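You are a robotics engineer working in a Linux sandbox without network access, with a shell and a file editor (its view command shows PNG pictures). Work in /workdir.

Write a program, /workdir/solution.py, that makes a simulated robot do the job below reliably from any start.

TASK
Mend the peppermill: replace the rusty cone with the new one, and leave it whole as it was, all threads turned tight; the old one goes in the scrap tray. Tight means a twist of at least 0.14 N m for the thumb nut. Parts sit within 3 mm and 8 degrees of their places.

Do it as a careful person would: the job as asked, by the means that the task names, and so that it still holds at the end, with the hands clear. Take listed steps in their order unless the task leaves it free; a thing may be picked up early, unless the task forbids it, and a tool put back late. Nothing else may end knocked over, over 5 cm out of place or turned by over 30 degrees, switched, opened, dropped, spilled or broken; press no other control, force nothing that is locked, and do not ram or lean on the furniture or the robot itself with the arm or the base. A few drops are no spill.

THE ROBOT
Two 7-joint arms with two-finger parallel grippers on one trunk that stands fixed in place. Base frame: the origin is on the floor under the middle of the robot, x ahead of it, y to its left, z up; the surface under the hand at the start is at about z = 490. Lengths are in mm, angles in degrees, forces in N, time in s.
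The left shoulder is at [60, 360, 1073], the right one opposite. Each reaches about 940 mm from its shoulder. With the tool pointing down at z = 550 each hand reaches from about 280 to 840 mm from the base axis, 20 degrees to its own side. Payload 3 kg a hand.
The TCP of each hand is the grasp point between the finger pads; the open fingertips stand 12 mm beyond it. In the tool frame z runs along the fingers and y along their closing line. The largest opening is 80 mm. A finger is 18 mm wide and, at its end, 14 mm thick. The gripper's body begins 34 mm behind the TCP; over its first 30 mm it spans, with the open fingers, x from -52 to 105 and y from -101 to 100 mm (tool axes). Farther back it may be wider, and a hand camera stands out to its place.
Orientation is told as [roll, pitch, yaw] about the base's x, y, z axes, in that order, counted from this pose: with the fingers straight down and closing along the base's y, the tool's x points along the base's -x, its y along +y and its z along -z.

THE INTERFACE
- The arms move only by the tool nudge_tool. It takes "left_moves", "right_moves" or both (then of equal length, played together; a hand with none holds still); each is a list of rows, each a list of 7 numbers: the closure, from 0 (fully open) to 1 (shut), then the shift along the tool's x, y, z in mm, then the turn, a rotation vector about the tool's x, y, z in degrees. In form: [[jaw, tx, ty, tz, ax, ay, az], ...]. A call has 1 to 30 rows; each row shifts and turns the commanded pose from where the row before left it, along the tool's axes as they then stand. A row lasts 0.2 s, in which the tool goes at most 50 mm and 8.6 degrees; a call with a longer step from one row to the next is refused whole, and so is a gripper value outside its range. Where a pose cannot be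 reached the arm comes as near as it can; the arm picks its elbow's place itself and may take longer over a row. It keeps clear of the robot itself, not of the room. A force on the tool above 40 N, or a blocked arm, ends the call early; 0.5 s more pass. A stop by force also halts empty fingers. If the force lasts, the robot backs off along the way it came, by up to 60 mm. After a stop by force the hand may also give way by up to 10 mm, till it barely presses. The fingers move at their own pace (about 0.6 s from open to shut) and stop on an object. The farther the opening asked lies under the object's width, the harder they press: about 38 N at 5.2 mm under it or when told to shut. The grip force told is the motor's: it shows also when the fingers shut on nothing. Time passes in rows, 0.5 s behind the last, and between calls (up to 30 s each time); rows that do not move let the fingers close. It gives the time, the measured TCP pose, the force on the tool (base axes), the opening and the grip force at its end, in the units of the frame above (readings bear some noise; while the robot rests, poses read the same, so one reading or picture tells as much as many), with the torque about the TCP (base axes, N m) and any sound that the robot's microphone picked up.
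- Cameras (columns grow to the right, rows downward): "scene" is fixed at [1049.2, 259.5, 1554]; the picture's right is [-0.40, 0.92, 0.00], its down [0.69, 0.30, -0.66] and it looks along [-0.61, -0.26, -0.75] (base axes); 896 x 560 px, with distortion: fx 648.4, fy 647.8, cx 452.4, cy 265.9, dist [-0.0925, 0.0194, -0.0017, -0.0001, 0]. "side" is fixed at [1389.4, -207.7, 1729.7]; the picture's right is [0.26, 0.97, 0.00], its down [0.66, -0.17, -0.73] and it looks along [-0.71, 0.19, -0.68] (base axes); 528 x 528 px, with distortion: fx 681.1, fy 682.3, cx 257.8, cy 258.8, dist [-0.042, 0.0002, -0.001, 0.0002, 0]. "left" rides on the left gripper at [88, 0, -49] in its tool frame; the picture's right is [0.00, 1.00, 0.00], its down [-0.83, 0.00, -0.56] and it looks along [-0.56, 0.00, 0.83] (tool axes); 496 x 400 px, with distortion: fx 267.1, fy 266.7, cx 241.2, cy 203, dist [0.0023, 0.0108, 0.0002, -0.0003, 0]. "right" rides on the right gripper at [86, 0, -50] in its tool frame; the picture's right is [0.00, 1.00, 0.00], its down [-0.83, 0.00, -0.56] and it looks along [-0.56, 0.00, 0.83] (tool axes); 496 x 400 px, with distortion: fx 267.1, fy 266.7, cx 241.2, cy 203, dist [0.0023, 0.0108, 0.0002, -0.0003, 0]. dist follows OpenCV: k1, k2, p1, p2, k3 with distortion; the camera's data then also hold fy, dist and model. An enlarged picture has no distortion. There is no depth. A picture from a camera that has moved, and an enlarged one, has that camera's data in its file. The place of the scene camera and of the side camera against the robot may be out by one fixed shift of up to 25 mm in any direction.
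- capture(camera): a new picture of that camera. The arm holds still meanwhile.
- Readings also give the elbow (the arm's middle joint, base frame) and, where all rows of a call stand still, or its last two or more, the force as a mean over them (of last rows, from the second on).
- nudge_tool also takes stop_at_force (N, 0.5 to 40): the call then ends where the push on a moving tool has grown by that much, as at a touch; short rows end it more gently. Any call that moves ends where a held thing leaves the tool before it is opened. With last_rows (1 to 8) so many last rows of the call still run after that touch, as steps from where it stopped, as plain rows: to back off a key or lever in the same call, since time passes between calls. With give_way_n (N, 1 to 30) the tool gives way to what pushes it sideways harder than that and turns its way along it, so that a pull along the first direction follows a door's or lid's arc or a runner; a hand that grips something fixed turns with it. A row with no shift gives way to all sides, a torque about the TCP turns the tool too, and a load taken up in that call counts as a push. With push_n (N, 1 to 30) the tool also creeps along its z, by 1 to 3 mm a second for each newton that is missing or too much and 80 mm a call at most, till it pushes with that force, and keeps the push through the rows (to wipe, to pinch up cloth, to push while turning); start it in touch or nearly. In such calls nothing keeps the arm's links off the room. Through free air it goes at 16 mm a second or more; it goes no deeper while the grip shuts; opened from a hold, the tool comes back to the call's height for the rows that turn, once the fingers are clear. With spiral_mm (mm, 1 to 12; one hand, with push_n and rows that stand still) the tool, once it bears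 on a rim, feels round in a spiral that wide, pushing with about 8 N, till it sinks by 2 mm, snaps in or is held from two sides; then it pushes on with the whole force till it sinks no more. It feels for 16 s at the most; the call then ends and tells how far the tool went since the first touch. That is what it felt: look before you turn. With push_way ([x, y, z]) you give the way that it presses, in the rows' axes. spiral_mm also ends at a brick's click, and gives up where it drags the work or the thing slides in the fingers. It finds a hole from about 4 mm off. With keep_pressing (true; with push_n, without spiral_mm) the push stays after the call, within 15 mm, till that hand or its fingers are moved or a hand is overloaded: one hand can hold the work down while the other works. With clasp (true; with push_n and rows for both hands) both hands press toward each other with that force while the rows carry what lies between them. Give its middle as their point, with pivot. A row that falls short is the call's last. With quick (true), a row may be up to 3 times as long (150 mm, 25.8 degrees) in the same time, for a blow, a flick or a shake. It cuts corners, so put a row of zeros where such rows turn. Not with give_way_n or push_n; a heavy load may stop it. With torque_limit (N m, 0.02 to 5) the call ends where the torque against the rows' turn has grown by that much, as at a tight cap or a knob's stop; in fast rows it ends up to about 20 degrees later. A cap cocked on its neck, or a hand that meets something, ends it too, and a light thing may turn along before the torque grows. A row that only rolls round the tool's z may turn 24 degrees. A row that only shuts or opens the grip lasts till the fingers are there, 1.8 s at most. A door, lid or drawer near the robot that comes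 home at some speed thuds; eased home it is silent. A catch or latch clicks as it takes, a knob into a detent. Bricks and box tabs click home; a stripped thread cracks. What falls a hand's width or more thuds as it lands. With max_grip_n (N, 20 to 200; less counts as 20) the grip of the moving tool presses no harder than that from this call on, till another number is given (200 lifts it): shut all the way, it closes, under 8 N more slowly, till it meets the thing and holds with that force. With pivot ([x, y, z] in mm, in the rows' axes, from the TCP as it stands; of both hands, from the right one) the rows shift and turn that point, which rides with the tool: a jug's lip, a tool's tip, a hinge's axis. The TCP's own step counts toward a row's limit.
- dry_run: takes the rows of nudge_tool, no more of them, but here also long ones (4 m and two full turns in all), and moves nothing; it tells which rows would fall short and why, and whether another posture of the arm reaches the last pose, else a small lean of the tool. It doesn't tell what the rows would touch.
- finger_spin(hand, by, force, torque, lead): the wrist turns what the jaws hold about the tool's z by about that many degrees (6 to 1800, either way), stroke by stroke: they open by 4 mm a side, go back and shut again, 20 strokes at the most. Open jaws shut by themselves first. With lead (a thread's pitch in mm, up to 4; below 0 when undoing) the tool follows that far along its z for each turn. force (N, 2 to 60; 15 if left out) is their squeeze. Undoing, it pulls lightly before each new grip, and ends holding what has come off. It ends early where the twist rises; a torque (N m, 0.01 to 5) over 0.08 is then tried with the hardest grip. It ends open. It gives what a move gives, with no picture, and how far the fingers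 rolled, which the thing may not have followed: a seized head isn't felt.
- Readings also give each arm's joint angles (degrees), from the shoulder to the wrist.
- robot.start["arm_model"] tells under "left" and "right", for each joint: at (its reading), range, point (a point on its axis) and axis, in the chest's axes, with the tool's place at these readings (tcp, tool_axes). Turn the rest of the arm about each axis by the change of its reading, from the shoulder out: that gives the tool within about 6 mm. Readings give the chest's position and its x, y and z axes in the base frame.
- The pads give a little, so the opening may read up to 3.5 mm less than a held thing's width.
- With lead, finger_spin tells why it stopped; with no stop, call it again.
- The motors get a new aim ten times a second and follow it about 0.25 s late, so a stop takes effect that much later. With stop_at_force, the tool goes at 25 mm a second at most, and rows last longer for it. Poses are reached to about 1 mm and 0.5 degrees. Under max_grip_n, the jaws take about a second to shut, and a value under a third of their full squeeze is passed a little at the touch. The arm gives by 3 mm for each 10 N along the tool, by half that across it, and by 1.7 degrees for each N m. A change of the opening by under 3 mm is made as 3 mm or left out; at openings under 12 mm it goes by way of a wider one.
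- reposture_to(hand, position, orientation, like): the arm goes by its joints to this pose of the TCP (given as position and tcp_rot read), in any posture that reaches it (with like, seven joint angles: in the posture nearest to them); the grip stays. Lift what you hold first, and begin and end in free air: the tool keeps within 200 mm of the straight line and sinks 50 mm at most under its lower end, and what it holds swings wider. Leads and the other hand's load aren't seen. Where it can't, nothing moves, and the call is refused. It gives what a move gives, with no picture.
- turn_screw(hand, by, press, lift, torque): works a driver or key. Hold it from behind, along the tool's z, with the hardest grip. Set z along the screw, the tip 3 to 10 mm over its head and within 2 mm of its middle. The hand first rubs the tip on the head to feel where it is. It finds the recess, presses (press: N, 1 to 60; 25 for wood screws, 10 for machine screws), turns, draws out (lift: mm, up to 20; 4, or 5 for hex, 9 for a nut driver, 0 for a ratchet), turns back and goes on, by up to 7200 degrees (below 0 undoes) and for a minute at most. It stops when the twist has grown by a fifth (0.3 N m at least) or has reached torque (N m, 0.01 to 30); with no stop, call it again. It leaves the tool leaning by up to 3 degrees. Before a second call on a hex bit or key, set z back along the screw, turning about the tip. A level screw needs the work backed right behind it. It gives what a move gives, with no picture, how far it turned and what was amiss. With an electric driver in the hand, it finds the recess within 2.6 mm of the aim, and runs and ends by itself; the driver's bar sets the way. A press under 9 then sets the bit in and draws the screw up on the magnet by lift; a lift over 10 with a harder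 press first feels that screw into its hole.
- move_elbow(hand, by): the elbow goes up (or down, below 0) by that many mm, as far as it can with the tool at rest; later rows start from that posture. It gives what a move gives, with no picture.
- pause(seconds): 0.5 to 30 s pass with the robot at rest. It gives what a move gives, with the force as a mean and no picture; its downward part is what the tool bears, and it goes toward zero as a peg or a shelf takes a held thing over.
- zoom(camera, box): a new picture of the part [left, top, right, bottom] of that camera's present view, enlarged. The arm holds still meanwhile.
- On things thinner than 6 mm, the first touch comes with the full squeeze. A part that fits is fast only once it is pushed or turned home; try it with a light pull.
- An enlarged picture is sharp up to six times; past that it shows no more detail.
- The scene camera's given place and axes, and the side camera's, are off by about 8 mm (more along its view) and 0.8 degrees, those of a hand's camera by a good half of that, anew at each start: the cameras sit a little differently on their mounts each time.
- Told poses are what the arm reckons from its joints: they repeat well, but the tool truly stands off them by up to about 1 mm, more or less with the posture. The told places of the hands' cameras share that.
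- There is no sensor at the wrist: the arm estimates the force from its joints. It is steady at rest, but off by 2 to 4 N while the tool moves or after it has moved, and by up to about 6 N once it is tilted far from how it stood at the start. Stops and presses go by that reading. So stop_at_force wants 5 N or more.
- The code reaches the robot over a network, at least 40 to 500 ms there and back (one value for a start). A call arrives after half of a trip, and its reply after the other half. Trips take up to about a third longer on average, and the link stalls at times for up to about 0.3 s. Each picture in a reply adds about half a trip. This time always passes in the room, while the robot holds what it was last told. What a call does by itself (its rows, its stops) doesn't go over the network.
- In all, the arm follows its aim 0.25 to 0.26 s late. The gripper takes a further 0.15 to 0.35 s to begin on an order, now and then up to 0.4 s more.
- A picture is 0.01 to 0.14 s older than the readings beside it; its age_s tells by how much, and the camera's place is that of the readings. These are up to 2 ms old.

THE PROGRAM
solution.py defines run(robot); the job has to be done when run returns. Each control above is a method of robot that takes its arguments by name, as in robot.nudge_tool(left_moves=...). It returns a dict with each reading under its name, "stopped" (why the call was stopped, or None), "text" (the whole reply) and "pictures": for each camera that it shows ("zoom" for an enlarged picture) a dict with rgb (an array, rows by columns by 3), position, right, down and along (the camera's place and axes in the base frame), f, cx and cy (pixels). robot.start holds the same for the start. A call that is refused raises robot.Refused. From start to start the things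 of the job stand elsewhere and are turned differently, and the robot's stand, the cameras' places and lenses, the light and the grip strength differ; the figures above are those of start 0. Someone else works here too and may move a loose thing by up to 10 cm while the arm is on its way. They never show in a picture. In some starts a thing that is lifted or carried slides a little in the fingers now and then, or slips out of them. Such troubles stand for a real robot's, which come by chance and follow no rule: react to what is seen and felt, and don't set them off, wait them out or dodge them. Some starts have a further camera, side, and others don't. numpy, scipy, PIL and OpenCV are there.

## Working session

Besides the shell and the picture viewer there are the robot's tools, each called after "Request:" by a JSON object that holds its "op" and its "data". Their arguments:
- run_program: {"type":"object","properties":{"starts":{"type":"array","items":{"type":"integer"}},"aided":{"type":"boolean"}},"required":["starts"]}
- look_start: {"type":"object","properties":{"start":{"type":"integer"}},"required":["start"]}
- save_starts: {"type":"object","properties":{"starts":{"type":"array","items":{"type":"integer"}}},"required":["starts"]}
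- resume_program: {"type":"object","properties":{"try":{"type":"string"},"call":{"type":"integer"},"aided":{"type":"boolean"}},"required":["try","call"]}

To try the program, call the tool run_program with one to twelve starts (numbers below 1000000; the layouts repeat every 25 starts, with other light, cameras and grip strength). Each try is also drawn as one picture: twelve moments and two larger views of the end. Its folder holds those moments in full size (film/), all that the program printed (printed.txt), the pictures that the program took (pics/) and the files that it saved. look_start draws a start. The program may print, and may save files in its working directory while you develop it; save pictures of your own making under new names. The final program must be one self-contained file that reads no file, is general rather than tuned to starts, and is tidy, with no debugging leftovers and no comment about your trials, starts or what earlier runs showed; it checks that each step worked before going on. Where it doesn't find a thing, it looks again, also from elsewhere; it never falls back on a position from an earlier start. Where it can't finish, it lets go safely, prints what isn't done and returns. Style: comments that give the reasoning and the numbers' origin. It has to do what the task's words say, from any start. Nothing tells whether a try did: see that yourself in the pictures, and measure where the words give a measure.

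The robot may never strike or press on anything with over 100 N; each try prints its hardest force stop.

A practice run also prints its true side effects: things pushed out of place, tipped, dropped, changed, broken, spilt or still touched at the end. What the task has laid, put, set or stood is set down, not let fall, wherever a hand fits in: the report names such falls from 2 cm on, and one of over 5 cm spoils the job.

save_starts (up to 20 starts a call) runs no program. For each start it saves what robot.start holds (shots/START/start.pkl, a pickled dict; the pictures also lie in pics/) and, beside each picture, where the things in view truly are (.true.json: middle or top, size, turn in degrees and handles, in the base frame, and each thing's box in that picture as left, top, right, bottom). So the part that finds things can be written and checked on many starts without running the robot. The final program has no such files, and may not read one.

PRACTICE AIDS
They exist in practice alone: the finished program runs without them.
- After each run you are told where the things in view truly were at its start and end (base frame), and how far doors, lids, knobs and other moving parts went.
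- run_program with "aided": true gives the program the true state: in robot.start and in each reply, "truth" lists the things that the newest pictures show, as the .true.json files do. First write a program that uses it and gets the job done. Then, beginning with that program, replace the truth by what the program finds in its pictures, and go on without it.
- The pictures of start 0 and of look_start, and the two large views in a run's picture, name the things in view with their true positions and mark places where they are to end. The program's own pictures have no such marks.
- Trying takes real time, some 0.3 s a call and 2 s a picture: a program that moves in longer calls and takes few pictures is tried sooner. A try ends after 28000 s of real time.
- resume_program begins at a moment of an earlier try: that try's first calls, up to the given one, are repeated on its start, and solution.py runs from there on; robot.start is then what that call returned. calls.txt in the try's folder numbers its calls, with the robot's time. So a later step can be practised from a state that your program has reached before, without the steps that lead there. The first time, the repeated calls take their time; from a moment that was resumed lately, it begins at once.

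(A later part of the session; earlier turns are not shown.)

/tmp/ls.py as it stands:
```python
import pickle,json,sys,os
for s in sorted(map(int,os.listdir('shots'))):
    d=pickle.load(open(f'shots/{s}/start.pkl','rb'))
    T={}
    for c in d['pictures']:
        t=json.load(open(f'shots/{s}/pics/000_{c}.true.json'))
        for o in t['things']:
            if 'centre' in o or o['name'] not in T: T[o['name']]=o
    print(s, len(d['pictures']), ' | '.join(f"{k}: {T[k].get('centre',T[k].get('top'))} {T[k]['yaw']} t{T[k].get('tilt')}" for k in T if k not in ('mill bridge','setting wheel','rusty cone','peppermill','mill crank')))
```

View /tmp/m.png

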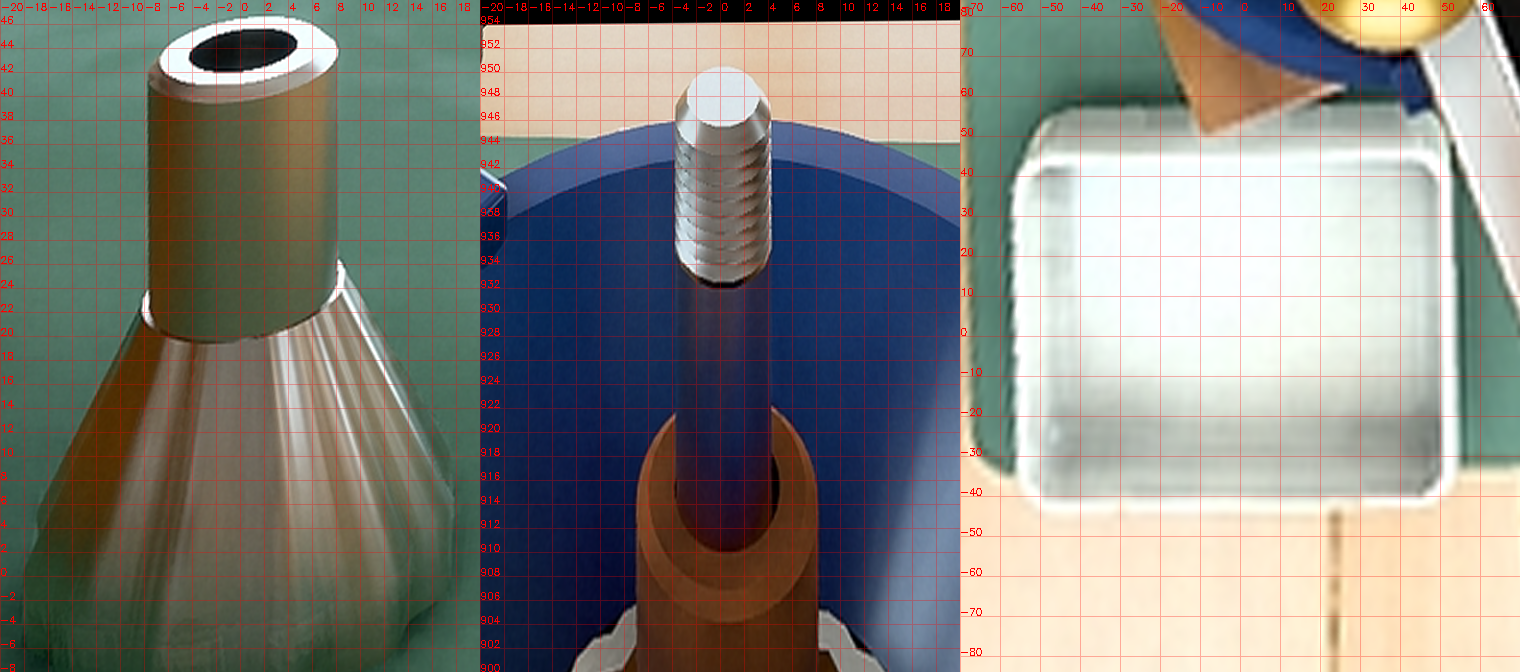

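```bash
cd /workdir; ls; ls dev runs; cat dev/base.py; cat dev/meas.py
```

```text
dev
pics
runs
shots
solution.py
start0
dev:
base.py
cal_009_start0.pkl
cal_009_start3.pkl
e1.py
e2.py
e3.py
e4.py
e5.py
e6.py
e7.py
e8.py
meas.py
meas2.py
meas3.py
mont.py

runs:
003_start0
004_start0
005_start0
006_start0
007_start0
008_start0
009_start0
009_start3
010_start0
010_start10
010_start16
010_start4
011_start0
011_start10
011_start4
import math, pickle, time
import cv2
import numpy as np
from scipy.spatial.transform import Rotation as Rot

DOWN = np.diag([-1.0, 1.0, -1.0])
def rot_of(rpy):
    return Rot.from_euler('xyz', rpy, degrees=True).as_matrix() @ DOWN
def rpy_of(R):
    return Rot.from_matrix(R @ DOWN).as_euler('xyz', degrees=True)
def down(yaw, pitch=0.0):
    return rot_of([0, pitch, yaw])

class Hand:
    def __init__(s, robot, side):
        s.robot, s.side = robot, side
        s.take(robot.start)
        s.jaw = 1 - min(80, s.opening) / 80
    def take(s, r):
        s.r = r
        s.p = np.array(r[s.side + '_position'], float)
        s.R = rot_of(r[s.side + '_tcp_rot'])
        s.opening = r[s.side + '_opening']
        s.force = np.array(r[s.side + '_wrist_force'], float)
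        s.torque = np.array(r[s.side + '_wrist_torque'], float)
        return r
    def rows(s, p, R, step=45.0, turn=8.0, p0=None, R0=None):
        p0 = s.p if p0 is None else p0
        R0 = s.R if R0 is None else R0
        d = np.asarray(p, float) - p0
        rv = Rot.from_matrix(R0.T @ R).as_rotvec(degrees=True)
        n = max(1, math.ceil(np.linalg.norm(d) / step), math.ceil(np.linalg.norm(rv) / turn))
        out = []
        for i in range(n):
            Ri = R0 @ Rot.from_rotvec(rv * i / n, degrees=True).as_matrix()
            out.append([s.jaw, *(Ri.T @ d / n), *(rv / n)])
        return [[float(v) for v in r] for r in out]
    def nudge(s, rows, **kw):
        return s.take(s.robot.nudge_tool(**{s.side + '_moves': rows}, **kw))
    def go(s, p, R=None, step=45.0, turn=8.0, **kw):
        R = s.R if R is None else R
        rows = s.rows(p, R, step, turn)
        for i in range(0, len(rows), 30):
            r = s.nudge(rows[i:i + 30], **kw)
            if r['stopped']: break
        return r
    def set_jaw(s, mm, **kw):
        s.jaw = float(np.clip(1 - mm / 80, 0, 1))
        return s.nudge([[s.jaw, 0, 0, 0, 0, 0, 0]], **kw)

def truth(r, name):
    for o in r.get('truth', []) if isinstance(r.get('truth'), list) else r['truth']['things']:
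        if o['name'] == name and 'centre' in o: return o
def project(pic, P):
    d = np.atleast_2d(P) - pic['position']
    z = d @ pic['along']
    return np.stack([pic['cx'] + pic['f'] * (d @ pic['right']) / z, pic['cy'] + pic.get('fy', pic['f']) * (d @ pic['down']) / z], -1)
def zoom_on(robot, cam, pic, P, half):
    u, v = project(pic, P)[0]
    return robot.zoom(camera=cam, box=[int(u - half), int(v - half), int(u + half), int(v + half)])
def brief(H, tag=''):
    r = H.r
    extra = [l for l in r['text'].split('\n') if not l.startswith(('left_', 'right_', 'chest', 'time_s', 'left joints', 'right joints'))]
    print(tag, 't', r['time_s'], 'p', H.p, 'rot', r[H.side + '_tcp_rot'], 'F', H.force, 'T', H.torque, 'open', H.opening, 'grip', r[H.side + '_gripper_force'], 'stopped', r['stopped'], extra)
def showtruth(r, names=None):
    for o in r.get('truth', []):
        if 'centre' in o and (names is None or o['name'] in names): print('    T', o['name'], o['centre'], o['yaw'], o['tilt'], o['foot_top_z'])
import pickle, sys, cv2, numpy as np
from scipy.spatial.transform import Rotation as Rot
from scipy.optimize import least_squares
from scipy.ndimage import map_coordinates
def cam(pic, m):
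    A = np.array([pic['right'], pic['down'], pic['along']])
    return pic['position'] + A.T @ m[:3], Rot.from_rotvec(m[3:6], degrees=True).as_matrix() @ A
def proj(pic, m, P):
    p, A = cam(pic, m); d = (np.atleast_2d(P) - p) @ A.T
    return np.stack([pic['cx'] + pic['f'] * d[:, 0] / d[:, 2], pic['cy'] + pic['f'] * d[:, 1] / d[:, 2]], -1)
def back(pic, m, uv, n, c):
    p, A = cam(pic, m); uv = np.atleast_2d(uv)
    d = np.c_[(uv[:, 0] - pic['cx']) / pic['f'], (uv[:, 1] - pic['cy']) / pic['f'], np.ones(len(uv))] @ A
    n = np.array(n, float)
    return p + d * ((c - p @ n) / (d @ n))[:, None]
def blue(rgb):
    f = rgb.astype(float) + 6
    return ((f[..., 2] > 1.3 * f[..., 1]) & (f[..., 2] > 1.6 * f[..., 0]))
def edges(rgb, uv, nrm, rad):
    g = cv2.GaussianBlur(rgb.astype(np.float32), (0, 0), 0.8)
    t = np.arange(-rad - 1, rad + 1.01, 0.5)
    xy = uv[:, None] + nrm[:, None] * t[None, :, None]
    prof = np.stack([map_coordinates(g[..., c], [xy[..., 1], xy[..., 0]], order=1, mode='nearest') for c in range(3)], -1)
    d = np.linalg.norm(prof[:, 2:] - prof[:, :-2], axis=-1); t = t[1:-1]
    k = np.clip(d[:, 1:-1].argmax(1) + 1, 1, len(t) - 2); i = np.arange(len(uv))
    a, b, c = d[i, k - 1], d[i, k], d[i, k + 1]
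    off = t[k] + 0.5 * np.clip(0.5 * (a - c) / np.minimum(a - 2 * b + c, -1e-6), -1, 1)
    ok = (b > 4) & (uv[:, 0] > 3) & (uv[:, 1] > 3) & (uv[:, 0] < rgb.shape[1] - 4) & (uv[:, 1] < rgb.shape[0] - 4)
    return uv + nrm * off[:, None], ok
def circle(c, r, a):
    return np.stack([c[0] + r * np.cos(a), c[1] + r * np.sin(a), np.full(len(a), c[2])], -1)
if __name__ == '__main__':
  for run, ax in (('009_start0', [722, 48]), ('009_start3', [767, 181])):
    log = pickle.load(open(f'runs/{run}/log.pkl', 'rb'))
    V = [e for e in log if e['tag'] == 'mill'][:9]
    a = np.radians(np.arange(0, 360, 3.))
    x = np.r_[np.zeros(6), ax, 902, 52, 898]
    def pts(x, e):
        p, A = cam(e['pic'], x[:6]); d = p[:2] - x[6:8]
        near = (np.cos(a) * d[0] + np.sin(a) * d[1]) > x[9]
        P = circle([x[6], x[7], x[8]], x[9], a); P[near, 2] = x[10]
        return P
    obs = []
    for e in V:
        m = cv2.morphologyEx(blue(e['pic']['rgb']).astype(np.uint8), cv2.MORPH_OPEN, np.ones((3, 3)))
        ys, xs = np.nonzero(m); h = cv2.convexHull(np.c_[xs, ys].astype(np.int32))[:, 0].astype(float)
        obs.append(h[(h[:, 0] > 2) & (h[:, 1] > 2) & (h[:, 0] < m.shape[1] - 3) & (h[:, 1] < m.shape[0] - 3)])
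    def f0(y):
        x[:8] = y
        return np.concatenate([np.linalg.norm(back(e['pic'], y[:6], h, [0, 0, 1], 901)[:, :2] - y[6:8], axis=1) - 52 for e, h in zip(V, obs)] + [y[3:6] * 3])
    x[:8] = least_squares(f0, x[:8].copy(), loss='cauchy', f_scale=0.7).x
    print(x.round(2))
    for rad in (6, 4, 2, 2):
        O = []
        for e in V:
            P = pts(x, e); uv = proj(e['pic'], x, P); t = proj(e['pic'], x, P + 0.01 * np.c_[-np.sin(a), np.cos(a), 0 * a]) - uv
            n = np.c_[t[:, 1], -t[:, 0]] / np.linalg.norm(t, axis=1)[:, None]
            q, ok = edges(e['pic']['rgb'], uv, n, rad); O.append((q, n, ok))
        def f(y): return np.concatenate([(((proj(e['pic'], y, pts(y, e)) - q) * n).sum(1))[ok] for e, (q, n, ok) in zip(V, O)])
        s = least_squares(f, x, loss='cauchy', f_scale=0.5); x = s.x
        print(x.round(2), np.median(abs(s.fun)).round(2))
    pickle.dump(x, open(f'dev/cal_{run}.pkl', 'wb'))
    ims = []
    for e in V:
        im = e['pic']['rgb'][:, :, ::-1].copy()
        for u in proj(e['pic'], x, pts(x, e)): cv2.circle(im, tuple(np.round(u).astype(int)), 1, (0, 0, 255), -1)
        c = np.zeros((400, 496, 3), np.uint8); c[:im.shape[0], :im.shape[1]] = im[:400, :496]; ims.append(c)
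    cv2.imwrite('/tmp/m.png', np.vstack([np.hstack(ims[i:i + 3]) for i in (0, 3, 6)]))
```

```bash
cd /workdir; cat dev/meas2.py; cat dev/mont.py; cat dev/e8.py; cat shots/0/pics/000_scene.true.json | head -c 3000
```

```text
import sys; sys.path.insert(0, 'dev')
from meas import *
np.set_printoptions(suppress=True, linewidth=150)
def load(run):
    log = pickle.load(open(f'runs/{run}/log.pkl', 'rb')); x = pickle.load(open(f'dev/cal_{run}.pkl', 'rb'))
    m = x[:6].copy(); dz = 902 - (x[8] + x[10] + 4) / 2      # put the rim at its true height
    m[:3] += np.array([0, 0.562, -0.827]) * dz
    return log, m, x
def ortho(pic, m, O, U, V, ur, vr, s):
    u = np.arange(ur[0], ur[1], 1 / s); v = np.arange(vr[1], vr[0], -1 / s)
    P = np.array(O) + u[None, :, None] * np.array(U) + v[:, None, None] * np.array(V)
    uv = proj(pic, m, P.reshape(-1, 3)).reshape(len(v), len(u), 2).astype(np.float32)
    im = cv2.remap(pic['rgb'][:, :, ::-1], uv[..., 0], uv[..., 1], cv2.INTER_CUBIC)
    g = im.copy(); st = 2 if s >= 12 else 5 if s > 5 else 10
    for a in range(int(np.ceil(ur[0] / st)) * st, int(ur[1]), st):
        X = int(round((a - ur[0]) * s)); cv2.line(g, (X, 0), (X, g.shape[0]), (0, 0, 255), 1); cv2.putText(im, str(a), (X + 1, 10), 0, .33, (0, 0, 255)); cv2.putText(g, str(a), (X + 1, 10), 0, .33, (0, 0, 255))
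    for a in range(int(np.ceil(vr[0] / st)) * st, int(vr[1]), st):
        Y = int(round((vr[1] - a) * s)); cv2.line(g, (0, Y), (g.shape[1], Y), (0, 0, 255), 1); cv2.putText(im, str(a), (0, Y - 1), 0, .33, (0, 0, 255)); cv2.putText(g, str(a), (0, Y - 1), 0, .33, (0, 0, 255))
    return cv2.addWeighted(im, .7, g, .3, 0)
if __name__ == '__main__':
    for run in ('009_start0', '009_start3'):
        log, m, x = load(run); print(m.round(2))
        F = [e for e in log if e['tag'] == 'finger']
        def totool(e, P): return (P - e['p']) @ e['R']
        # scan lines on the plane x = 9 of the tool
        for e in F:
            n = e['R'][:, 0]
            for sgn in (-1, 1):
                w = max(e['opening'], 0) / 2
                def scan(A, B):
                    t = np.linspace(0, 1, 600)[:, None]; Q = np.array(A) * (1 - t) + np.array(B) * t
                    uv = proj(e['pic'], m, e['p'] + Q @ e['R'].T)
                    if (uv < 0).any() or (uv[:, 0] > 495).any() or (uv[:,1] > e['pic']['rgb'].shape[0]-1).any(): return None
                    g = cv2.GaussianBlur(e['pic']['rgb'].astype(np.float32).mean(2), (0, 0), 1)
                    p = map_coordinates(g, [uv[:, 1], uv[:, 0]], order=1); d = abs(np.gradient(cv2.GaussianBlur(p[:, None], (0, 0), 4)[:, 0]))
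                    return Q[d.argmax()]
                tip = scan([9, sgn * (w + 4), 8], [9, sgn * (w + 4), 15]); bk = scan([9, sgn * (w + 4), -11], [9, sgn * (w + 4), -3])
                bot = scan([9, sgn * (w + 4), -22], [9, sgn * (w + 4), -14])
                o1 = scan([9, sgn * (w + 4), 7], [9, sgn * (w + 10), 7]); o2 = scan([9, sgn * (w + 4), -3], [9, sgn * (w + 10), -3])
                if tip is None: continue
                print(e['opening'], sgn, 'tip z', tip[2].round(2), 'back z', bk[2].round(2), 'bot', None if bot is None else bot[2].round(2), 'outer', [None if o is None else round(abs(o[1]) - w, 2) for o in (o1, o2)])
    log, m, x = load('009_start0')
    N = [e for e in log if e['tag'] == 'nut']; M = [e for e in log if e['tag'] == 'mill']; A = [e for e in log if e['tag'] == 'all']
    O = [x[6], x[7], 0]
    a = ortho(N[10]['pic'], m, O, [0, 1, 0], [0, 0, 1], (-24, 24), (918, 966), 14)
    yaw = np.radians(-69.3); U = [np.cos(yaw), np.sin(yaw), 0]; V = [-np.sin(yaw), np.cos(yaw), 0]
    b = ortho(A[10]['pic'], m, O, U, [0, 0, 1], (-20, 104), (878, 974), 7)
    c = ortho(A[5]['pic'], m, O + np.array([0, 0, 864]), U, V, (-84, 84), (-84, 84), 4)
    d = ortho(M[6]['pic'], m, O + np.array([0, 0, 907]), U, V, (-62, 62), (-48, 48), 7)
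    cv2.imwrite('/tmp/m.png', np.vstack([np.hstack([a, b]), np.hstack([c, d])]))
import sys, cv2, numpy as np, glob, os
d = sys.argv[1]; cols = int(sys.argv[2]); names = sys.argv[3:]
ims = []
for n in names:
    for f in sorted(glob.glob(f'{d}/{n}*.png')):
        im = cv2.imread(f); s = min(496 / im.shape[1], 400 / im.shape[0])
        im = cv2.resize(im, None, fx=s, fy=s, interpolation=cv2.INTER_AREA)
        c = np.zeros((400, 496, 3), np.uint8); c[:im.shape[0], :im.shape[1]] = im[:400, :496]
        cv2.putText(c, os.path.basename(f)[:-4], (5, 18), 0, 0.55, (0, 0, 255), 2); ims.append(c)
while len(ims) % cols: ims.append(np.zeros_like(ims[0]))
cv2.imwrite('/tmp/m.png', np.vstack([np.hstack(ims[i:i + cols]) for i in range(0, len(ims), cols)]))
def run(robot):
    L = Hand(robot, 'left'); Rr = Hand(robot, 'right')
    cone = np.array(truth(robot.start, 'new cone')['centre'])
    log = []
    def shot(tag, box, H=L):
        z = robot.zoom(camera=H.side, box=box)
        log.append(dict(tag=tag, pic=z['pictures']['zoom'], p=L.p.copy(), R=L.R.copy(), opening=L.opening, truth=z.get('truth')))
    def at(tag, P, half):
        cp = L.p + L.R @ [88, 0, -49]; al = L.R @ [-.562, 0, .827]; dn = L.R @ [-.827, 0, -.562]; rt = L.R[:, 1]
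        d = P - cp; z = d @ al; u = 241 + 267 * (d @ rt) / z; v = 203 + 267 * (d @ dn) / z; h = half * 267 / z
        shot(tag, [int(max(0, u - 1.24 * h)), int(max(0, v - h)), int(min(496, u + 1.24 * h)), int(min(400, v + h))])
    # the right camera looks along +y at the left hand
    Rr.go([450, -250, 1050], down(90, -56)); brief(Rr, 'right')
    L.go([450, 80, 1060], down(0)); L.set_jaw(30); shot('hand', [120, 60, 370, 260], Rr)
    L.go([450, 80, 1060], down(-90)); shot('hand', [120, 60, 370, 260], Rr)
    L.set_jaw(80); shot('hand', [120, 60, 370, 260], Rr)
    Rr.go([450, -300, 1150], down(0))
    for yaw, off in ((0, [0, 0, 250]), (0, [60, 0, 130]), (0, [0, 0, 130]), (-90, [0, 20, 110]), (-90, [0, 20, 70])):
        L.go(cone + off, down(yaw)); shot('all', [0, 0, 496, 400]); at('cone', cone, 36)
    L.go(cone + [-100, 60, 150], down(0))
    L.go(cone + [-100, 60, 100], down(0, -30)); at('cone', cone, 36)
    L.go(cone + [-100, 60, 200], down(0))
    pickle.dump(log, open('log.pkl', 'wb'))
{"time_s": 0.0, "things": [{"name": "peppermill", "centre": [718.0, 46.0, 866.0], "size": [132.0, 141.0, 164.0], "yaw": -69.0, "tilt": 0, "foot_top_z": [784.0, 948.0], "box": [337, 356, 452, 487]}, {"name": "new cone", "centre": [739.0, 168.0, 806.0], "size": [34.0, 32.0, 44.0], "yaw": -175.0, "tilt": 0, "foot_top_z": [784.0, 828.0], "box": [467, 464, 494, 497]}, {"name": "mill bridge", "centre": [722.0, 48.0, 908.0], "size": [112.0, 28.0, 13.0], "yaw": -69.0, "tilt": 0, "foot_top_z": [902.0, 915.0], "box": [347, 383, 442, 404]}, {"name": "setting wheel", "centre": [722.0, 48.0, 921.0], "size": [36.0, 34.0, 10.0], "yaw": -69.0, "tilt": 1, "foot_top_z": [916.0, 926.0], "box": [378, 375, 409, 400]}, {"name": "mill crank", "centre": [736.0, 10.0, 946.0], "size": [104.0, 23.0, 41.0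], "yaw": -69.0, "tilt": 2, "foot_top_z": [924.0, 968.0], "box": [310, 356, 403, 392]}, {"name": "thumb nut", "centre": [722.0, 48.0, 951.0], "size": [27.0, 27.0, 22.0], "yaw": -69.0, "tilt": 0, "foot_top_z": [940.0, 962.0], "box": [379, 359, 404, 386]}, {"name": "rusty cone", "centre": [722.0, 48.0, 894.0], "size": [34.0, 32.0, 44.0], "yaw": -69.0, "tilt": 0, "foot_top_z": [872.0, 916.0], "box": [382, 401, 410, 417]}, {"name": "scrap tray", "top": [683.0, -125.0, 788.0], "size": [84.0, 104.0], "yaw": -89.0}, {"name": "scrap tray", "centre": [683.0, -125.0, 795.0], "size": [90.0, 110.0, 22.0], "yaw": -89.0, "tilt": 0, "foot_top_z": [784.0, 806.0], "box": [256, 327, 348, 411]}]}
```

View /workdir/start0/pics/000_scene.png

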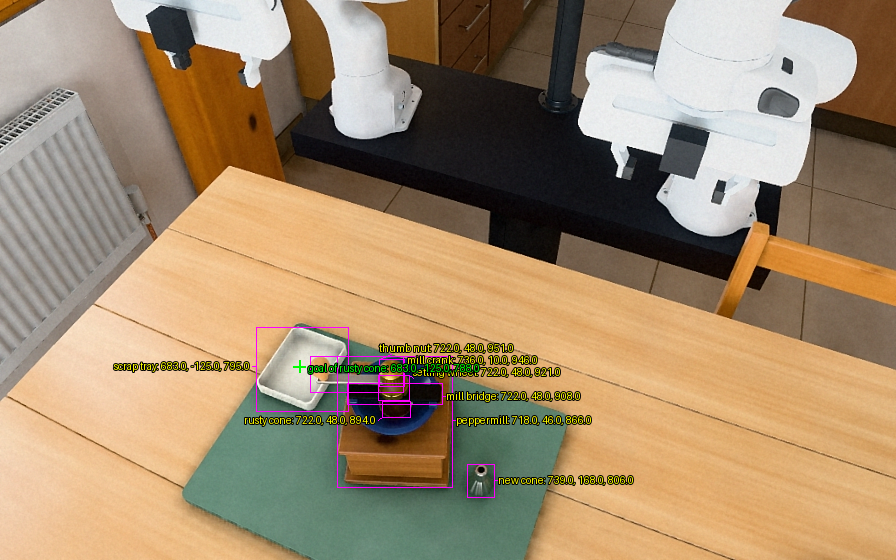

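```bash
cd /workdir; python3 dev/mont.py runs/005_start0/pics 4 046 054 060 065 074 080 085 094 099 105 113 118; python3 /tmp/ls.py 2>/dev/null | head -40
```

```text
0 4 new cone: [739.0, 168.0, 806.0] -175.0 t0 | thumb nut: [722.0, 48.0, 951.0] -69.0 t0 | scrap tray: [683.0, -125.0, 795.0] -89.0 t0
1 4 new cone: [765.0, 272.0, 806.0] -56.0 t0 | thumb nut: [763.0, 102.0, 951.0] -114.0 t0 | scrap tray: [729.0, -72.0, 788.0] -90.0 tNone
2 4 new cone: [707.0, 185.0, 806.0] -11.0 t0 | thumb nut: [771.0, 54.0, 951.0] -72.0 t0 | scrap tray: [701.0, -99.0, 795.0] -83.0 t0
3 4 new cone: [743.0, 315.0, 806.0] 7.0 t0 | thumb nut: [767.0, 181.0, 951.0] -95.0 t0 | scrap tray: [685.0, -24.0, 795.0] -89.0 t0
4 4 new cone: [829.0, 389.0, 782.0] -2.0 t104 | thumb nut: [796.0, 164.0, 951.0] -89.0 t0 | scrap tray: [775.0, -28.0, 795.0] -90.0 t0
5 4 new cone: [724.0, 280.0, 806.0] -92.0 t0 | thumb nut: [810.0, 149.0, 951.0] -110.0 t0 | scrap tray: [677.0, -27.0, 795.0] -92.0 t0
6 4 new cone: [799.0, 134.0, 806.0] -72.0 t0 | thumb nut: [766.0, 14.0, 951.0] -74.0 t0 | scrap tray: [742.0, -129.0, 788.0] -84.0 tNone
7 4 new cone: [708.0, 250.0, 806.0] -168.0 t0 | thumb nut: [729.0, 121.0, 951.0] -63.0 t0 | scrap tray: [638.0, -58.0, 795.0] -88.0 t0 | green work board: [707.0, 103.0, 777.0] -88.0 t0
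8 4 new cone: [789.0, 163.0, 806.0] -138.0 t0 | thumb nut: [771.0, 11.0, 951.0] -118.0 t0 | scrap tray: [731.0, -153.0, 795.0] -87.0 t0
9 4 new cone: [733.0, 256.0, 806.0] 140.0 t0 | thumb nut: [785.0, 120.0, 951.0] -118.0 t0 | scrap tray: [696.0, -58.0, 795.0] -86.0 t0
10 4 new cone: [741.0, 366.0, 782.0] 141.0 t104 | thumb nut: [736.0, 78.0, 951.0] -92.0 t0 | scrap tray: [678.0, -46.0, 795.0] -92.0 t0
11 4 new cone: [668.0, 279.0, 806.0] 152.0 t0 | thumb nut: [754.0, 94.0, 951.0] -102.0 t0 | scrap tray: [633.0, -89.0, 795.0] -90.0 t0
12 4 new cone: [708.0, 248.0, 806.0] 1.0 t0 | thumb nut: [741.0, 91.0, 951.0] -109.0 t0 | scrap tray: [623.0, -66.0, 795.0] -93.0 t0
13 4 new cone: [729.0, 149.0, 806.0] -131.0 t0 | thumb nut: [704.0, -32.0, 951.0] -99.0 t0 | scrap tray: [692.0, -188.0, 795.0] -86.0 t0
14 4 new cone: [727.0, 105.0, 806.0] -108.0 t0 | thumb nut: [693.0, -25.0, 951.0] -76.0 t0 | scrap tray: [676.0, -188.0, 795.0] -85.0 t0
15 4 new cone: [775.0, 235.0, 806.0] 145.0 t0 | thumb nut: [767.0, 18.0, 951.0] -96.0 t0 | scrap tray: [730.0, -113.0, 795.0] -91.0 t0
16 4 new cone: [701.0, 288.0, 806.0] -97.0 t0 | thumb nut: [656.0, 100.0, 951.0] -69.0 t0 | scrap tray: [625.0, -78.0, 795.0] -90.0 t0
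17 4 new cone: [694.0, 280.0, 806.0] 80.0 t0 | thumb nut: [682.0, 96.0, 951.0] -93.0 t0 | scrap tray: [625.0, -55.0, 795.0] -88.0 t0
18 4 new cone: [723.0, 258.0, 806.0] 45.0 t0 | thumb nut: [743.0, 90.0, 951.0] -111.0 t0 | scrap tray: [681.0, -86.0, 795.0] -91.0 t0
19 4 new cone: [719.0, 216.0, 806.0] -85.0 t0 | thumb nut: [720.0, 43.0, 951.0] -79.0 t0 | scrap tray: [700.0, -122.0, 795.0] -80.0 t0 | green work board: [747.0, 47.0, 777.0] -80.0 t0
20 4 new cone: [737.0, 152.0, 806.0] 88.0 t0 | thumb nut: [712.0, 14.0, 951.0] -93.0 t0 | scrap tray: [675.0, -178.0, 795.0] -90.0 t0
21 4 new cone: [724.0, 183.0, 806.0] -92.0 t0 | thumb nut: [721.0, 38.0, 951.0] -78.0 t0 | scrap tray: [678.0, -123.0, 795.0] -92.0 t0
22 4 new cone: [770.0, 343.0, 806.0] -66.0 t0 | thumb nut: [775.0, 149.0, 951.0] -83.0 t0 | scrap tray: [725.0, -28.0, 788.0] -90.0 tNone
23 4 new cone: [771.0, 257.0, 806.0] 117.0 t0 | thumb nut: [796.0, 74.0, 951.0] -132.0 t0 | scrap tray: [728.0, -101.0, 795.0] -92.0 t0
24 4 new cone: [760.0, 144.0, 806.0] -74.0 t0 | thumb nut: [688.0, 16.0, 951.0] -101.0 t0 | scrap tray: [677.0, -154.0, 795.0] -75.0 t0
25 4 new cone: [739.0, 168.0, 806.0] -175.0 t0 | thumb nut: [722.0, 48.0, 951.0] -69.0 t0 | scrap tray: [683.0, -125.0, 795.0] -89.0 t0 | green work board: [754.0, 35.0, 777.0] -89.0 t0
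29 4 new cone: [829.0, 389.0, 782.0] -2.0 t104 | thumb nut: [796.0, 164.0, 951.0] -89.0 t0 | scrap tray: [775.0, -28.0, 795.0] -90.0 t0
35 4 new cone: [741.0, 366.0, 782.0] 141.0 t104 | thumb nut: [736.0, 78.0, 951.0] -92.0 t0 | scrap tray: [678.0, -46.0, 795.0] -92.0 t0 | green work board: [759.0, 109.0, 777.0] -92.0 t0
54 4 new cone: [829.0, 389.0, 782.0] -2.0 t104 | thumb nut: [796.0, 164.0, 951.0] -89.0 t0 | scrap tray: [775.0, -28.0, 788.0] -90.0 tNone
60 4 new cone: [741.0, 366.0, 782.0] 141.0 t104 | thumb nut: [736.0, 78.0, 951.0] -92.0 t0 | scrap tray: [678.0, -46.0, 795.0] -92.0 t0 | green work board: [759.0, 109.0, 777.0] -92.0 t0
```

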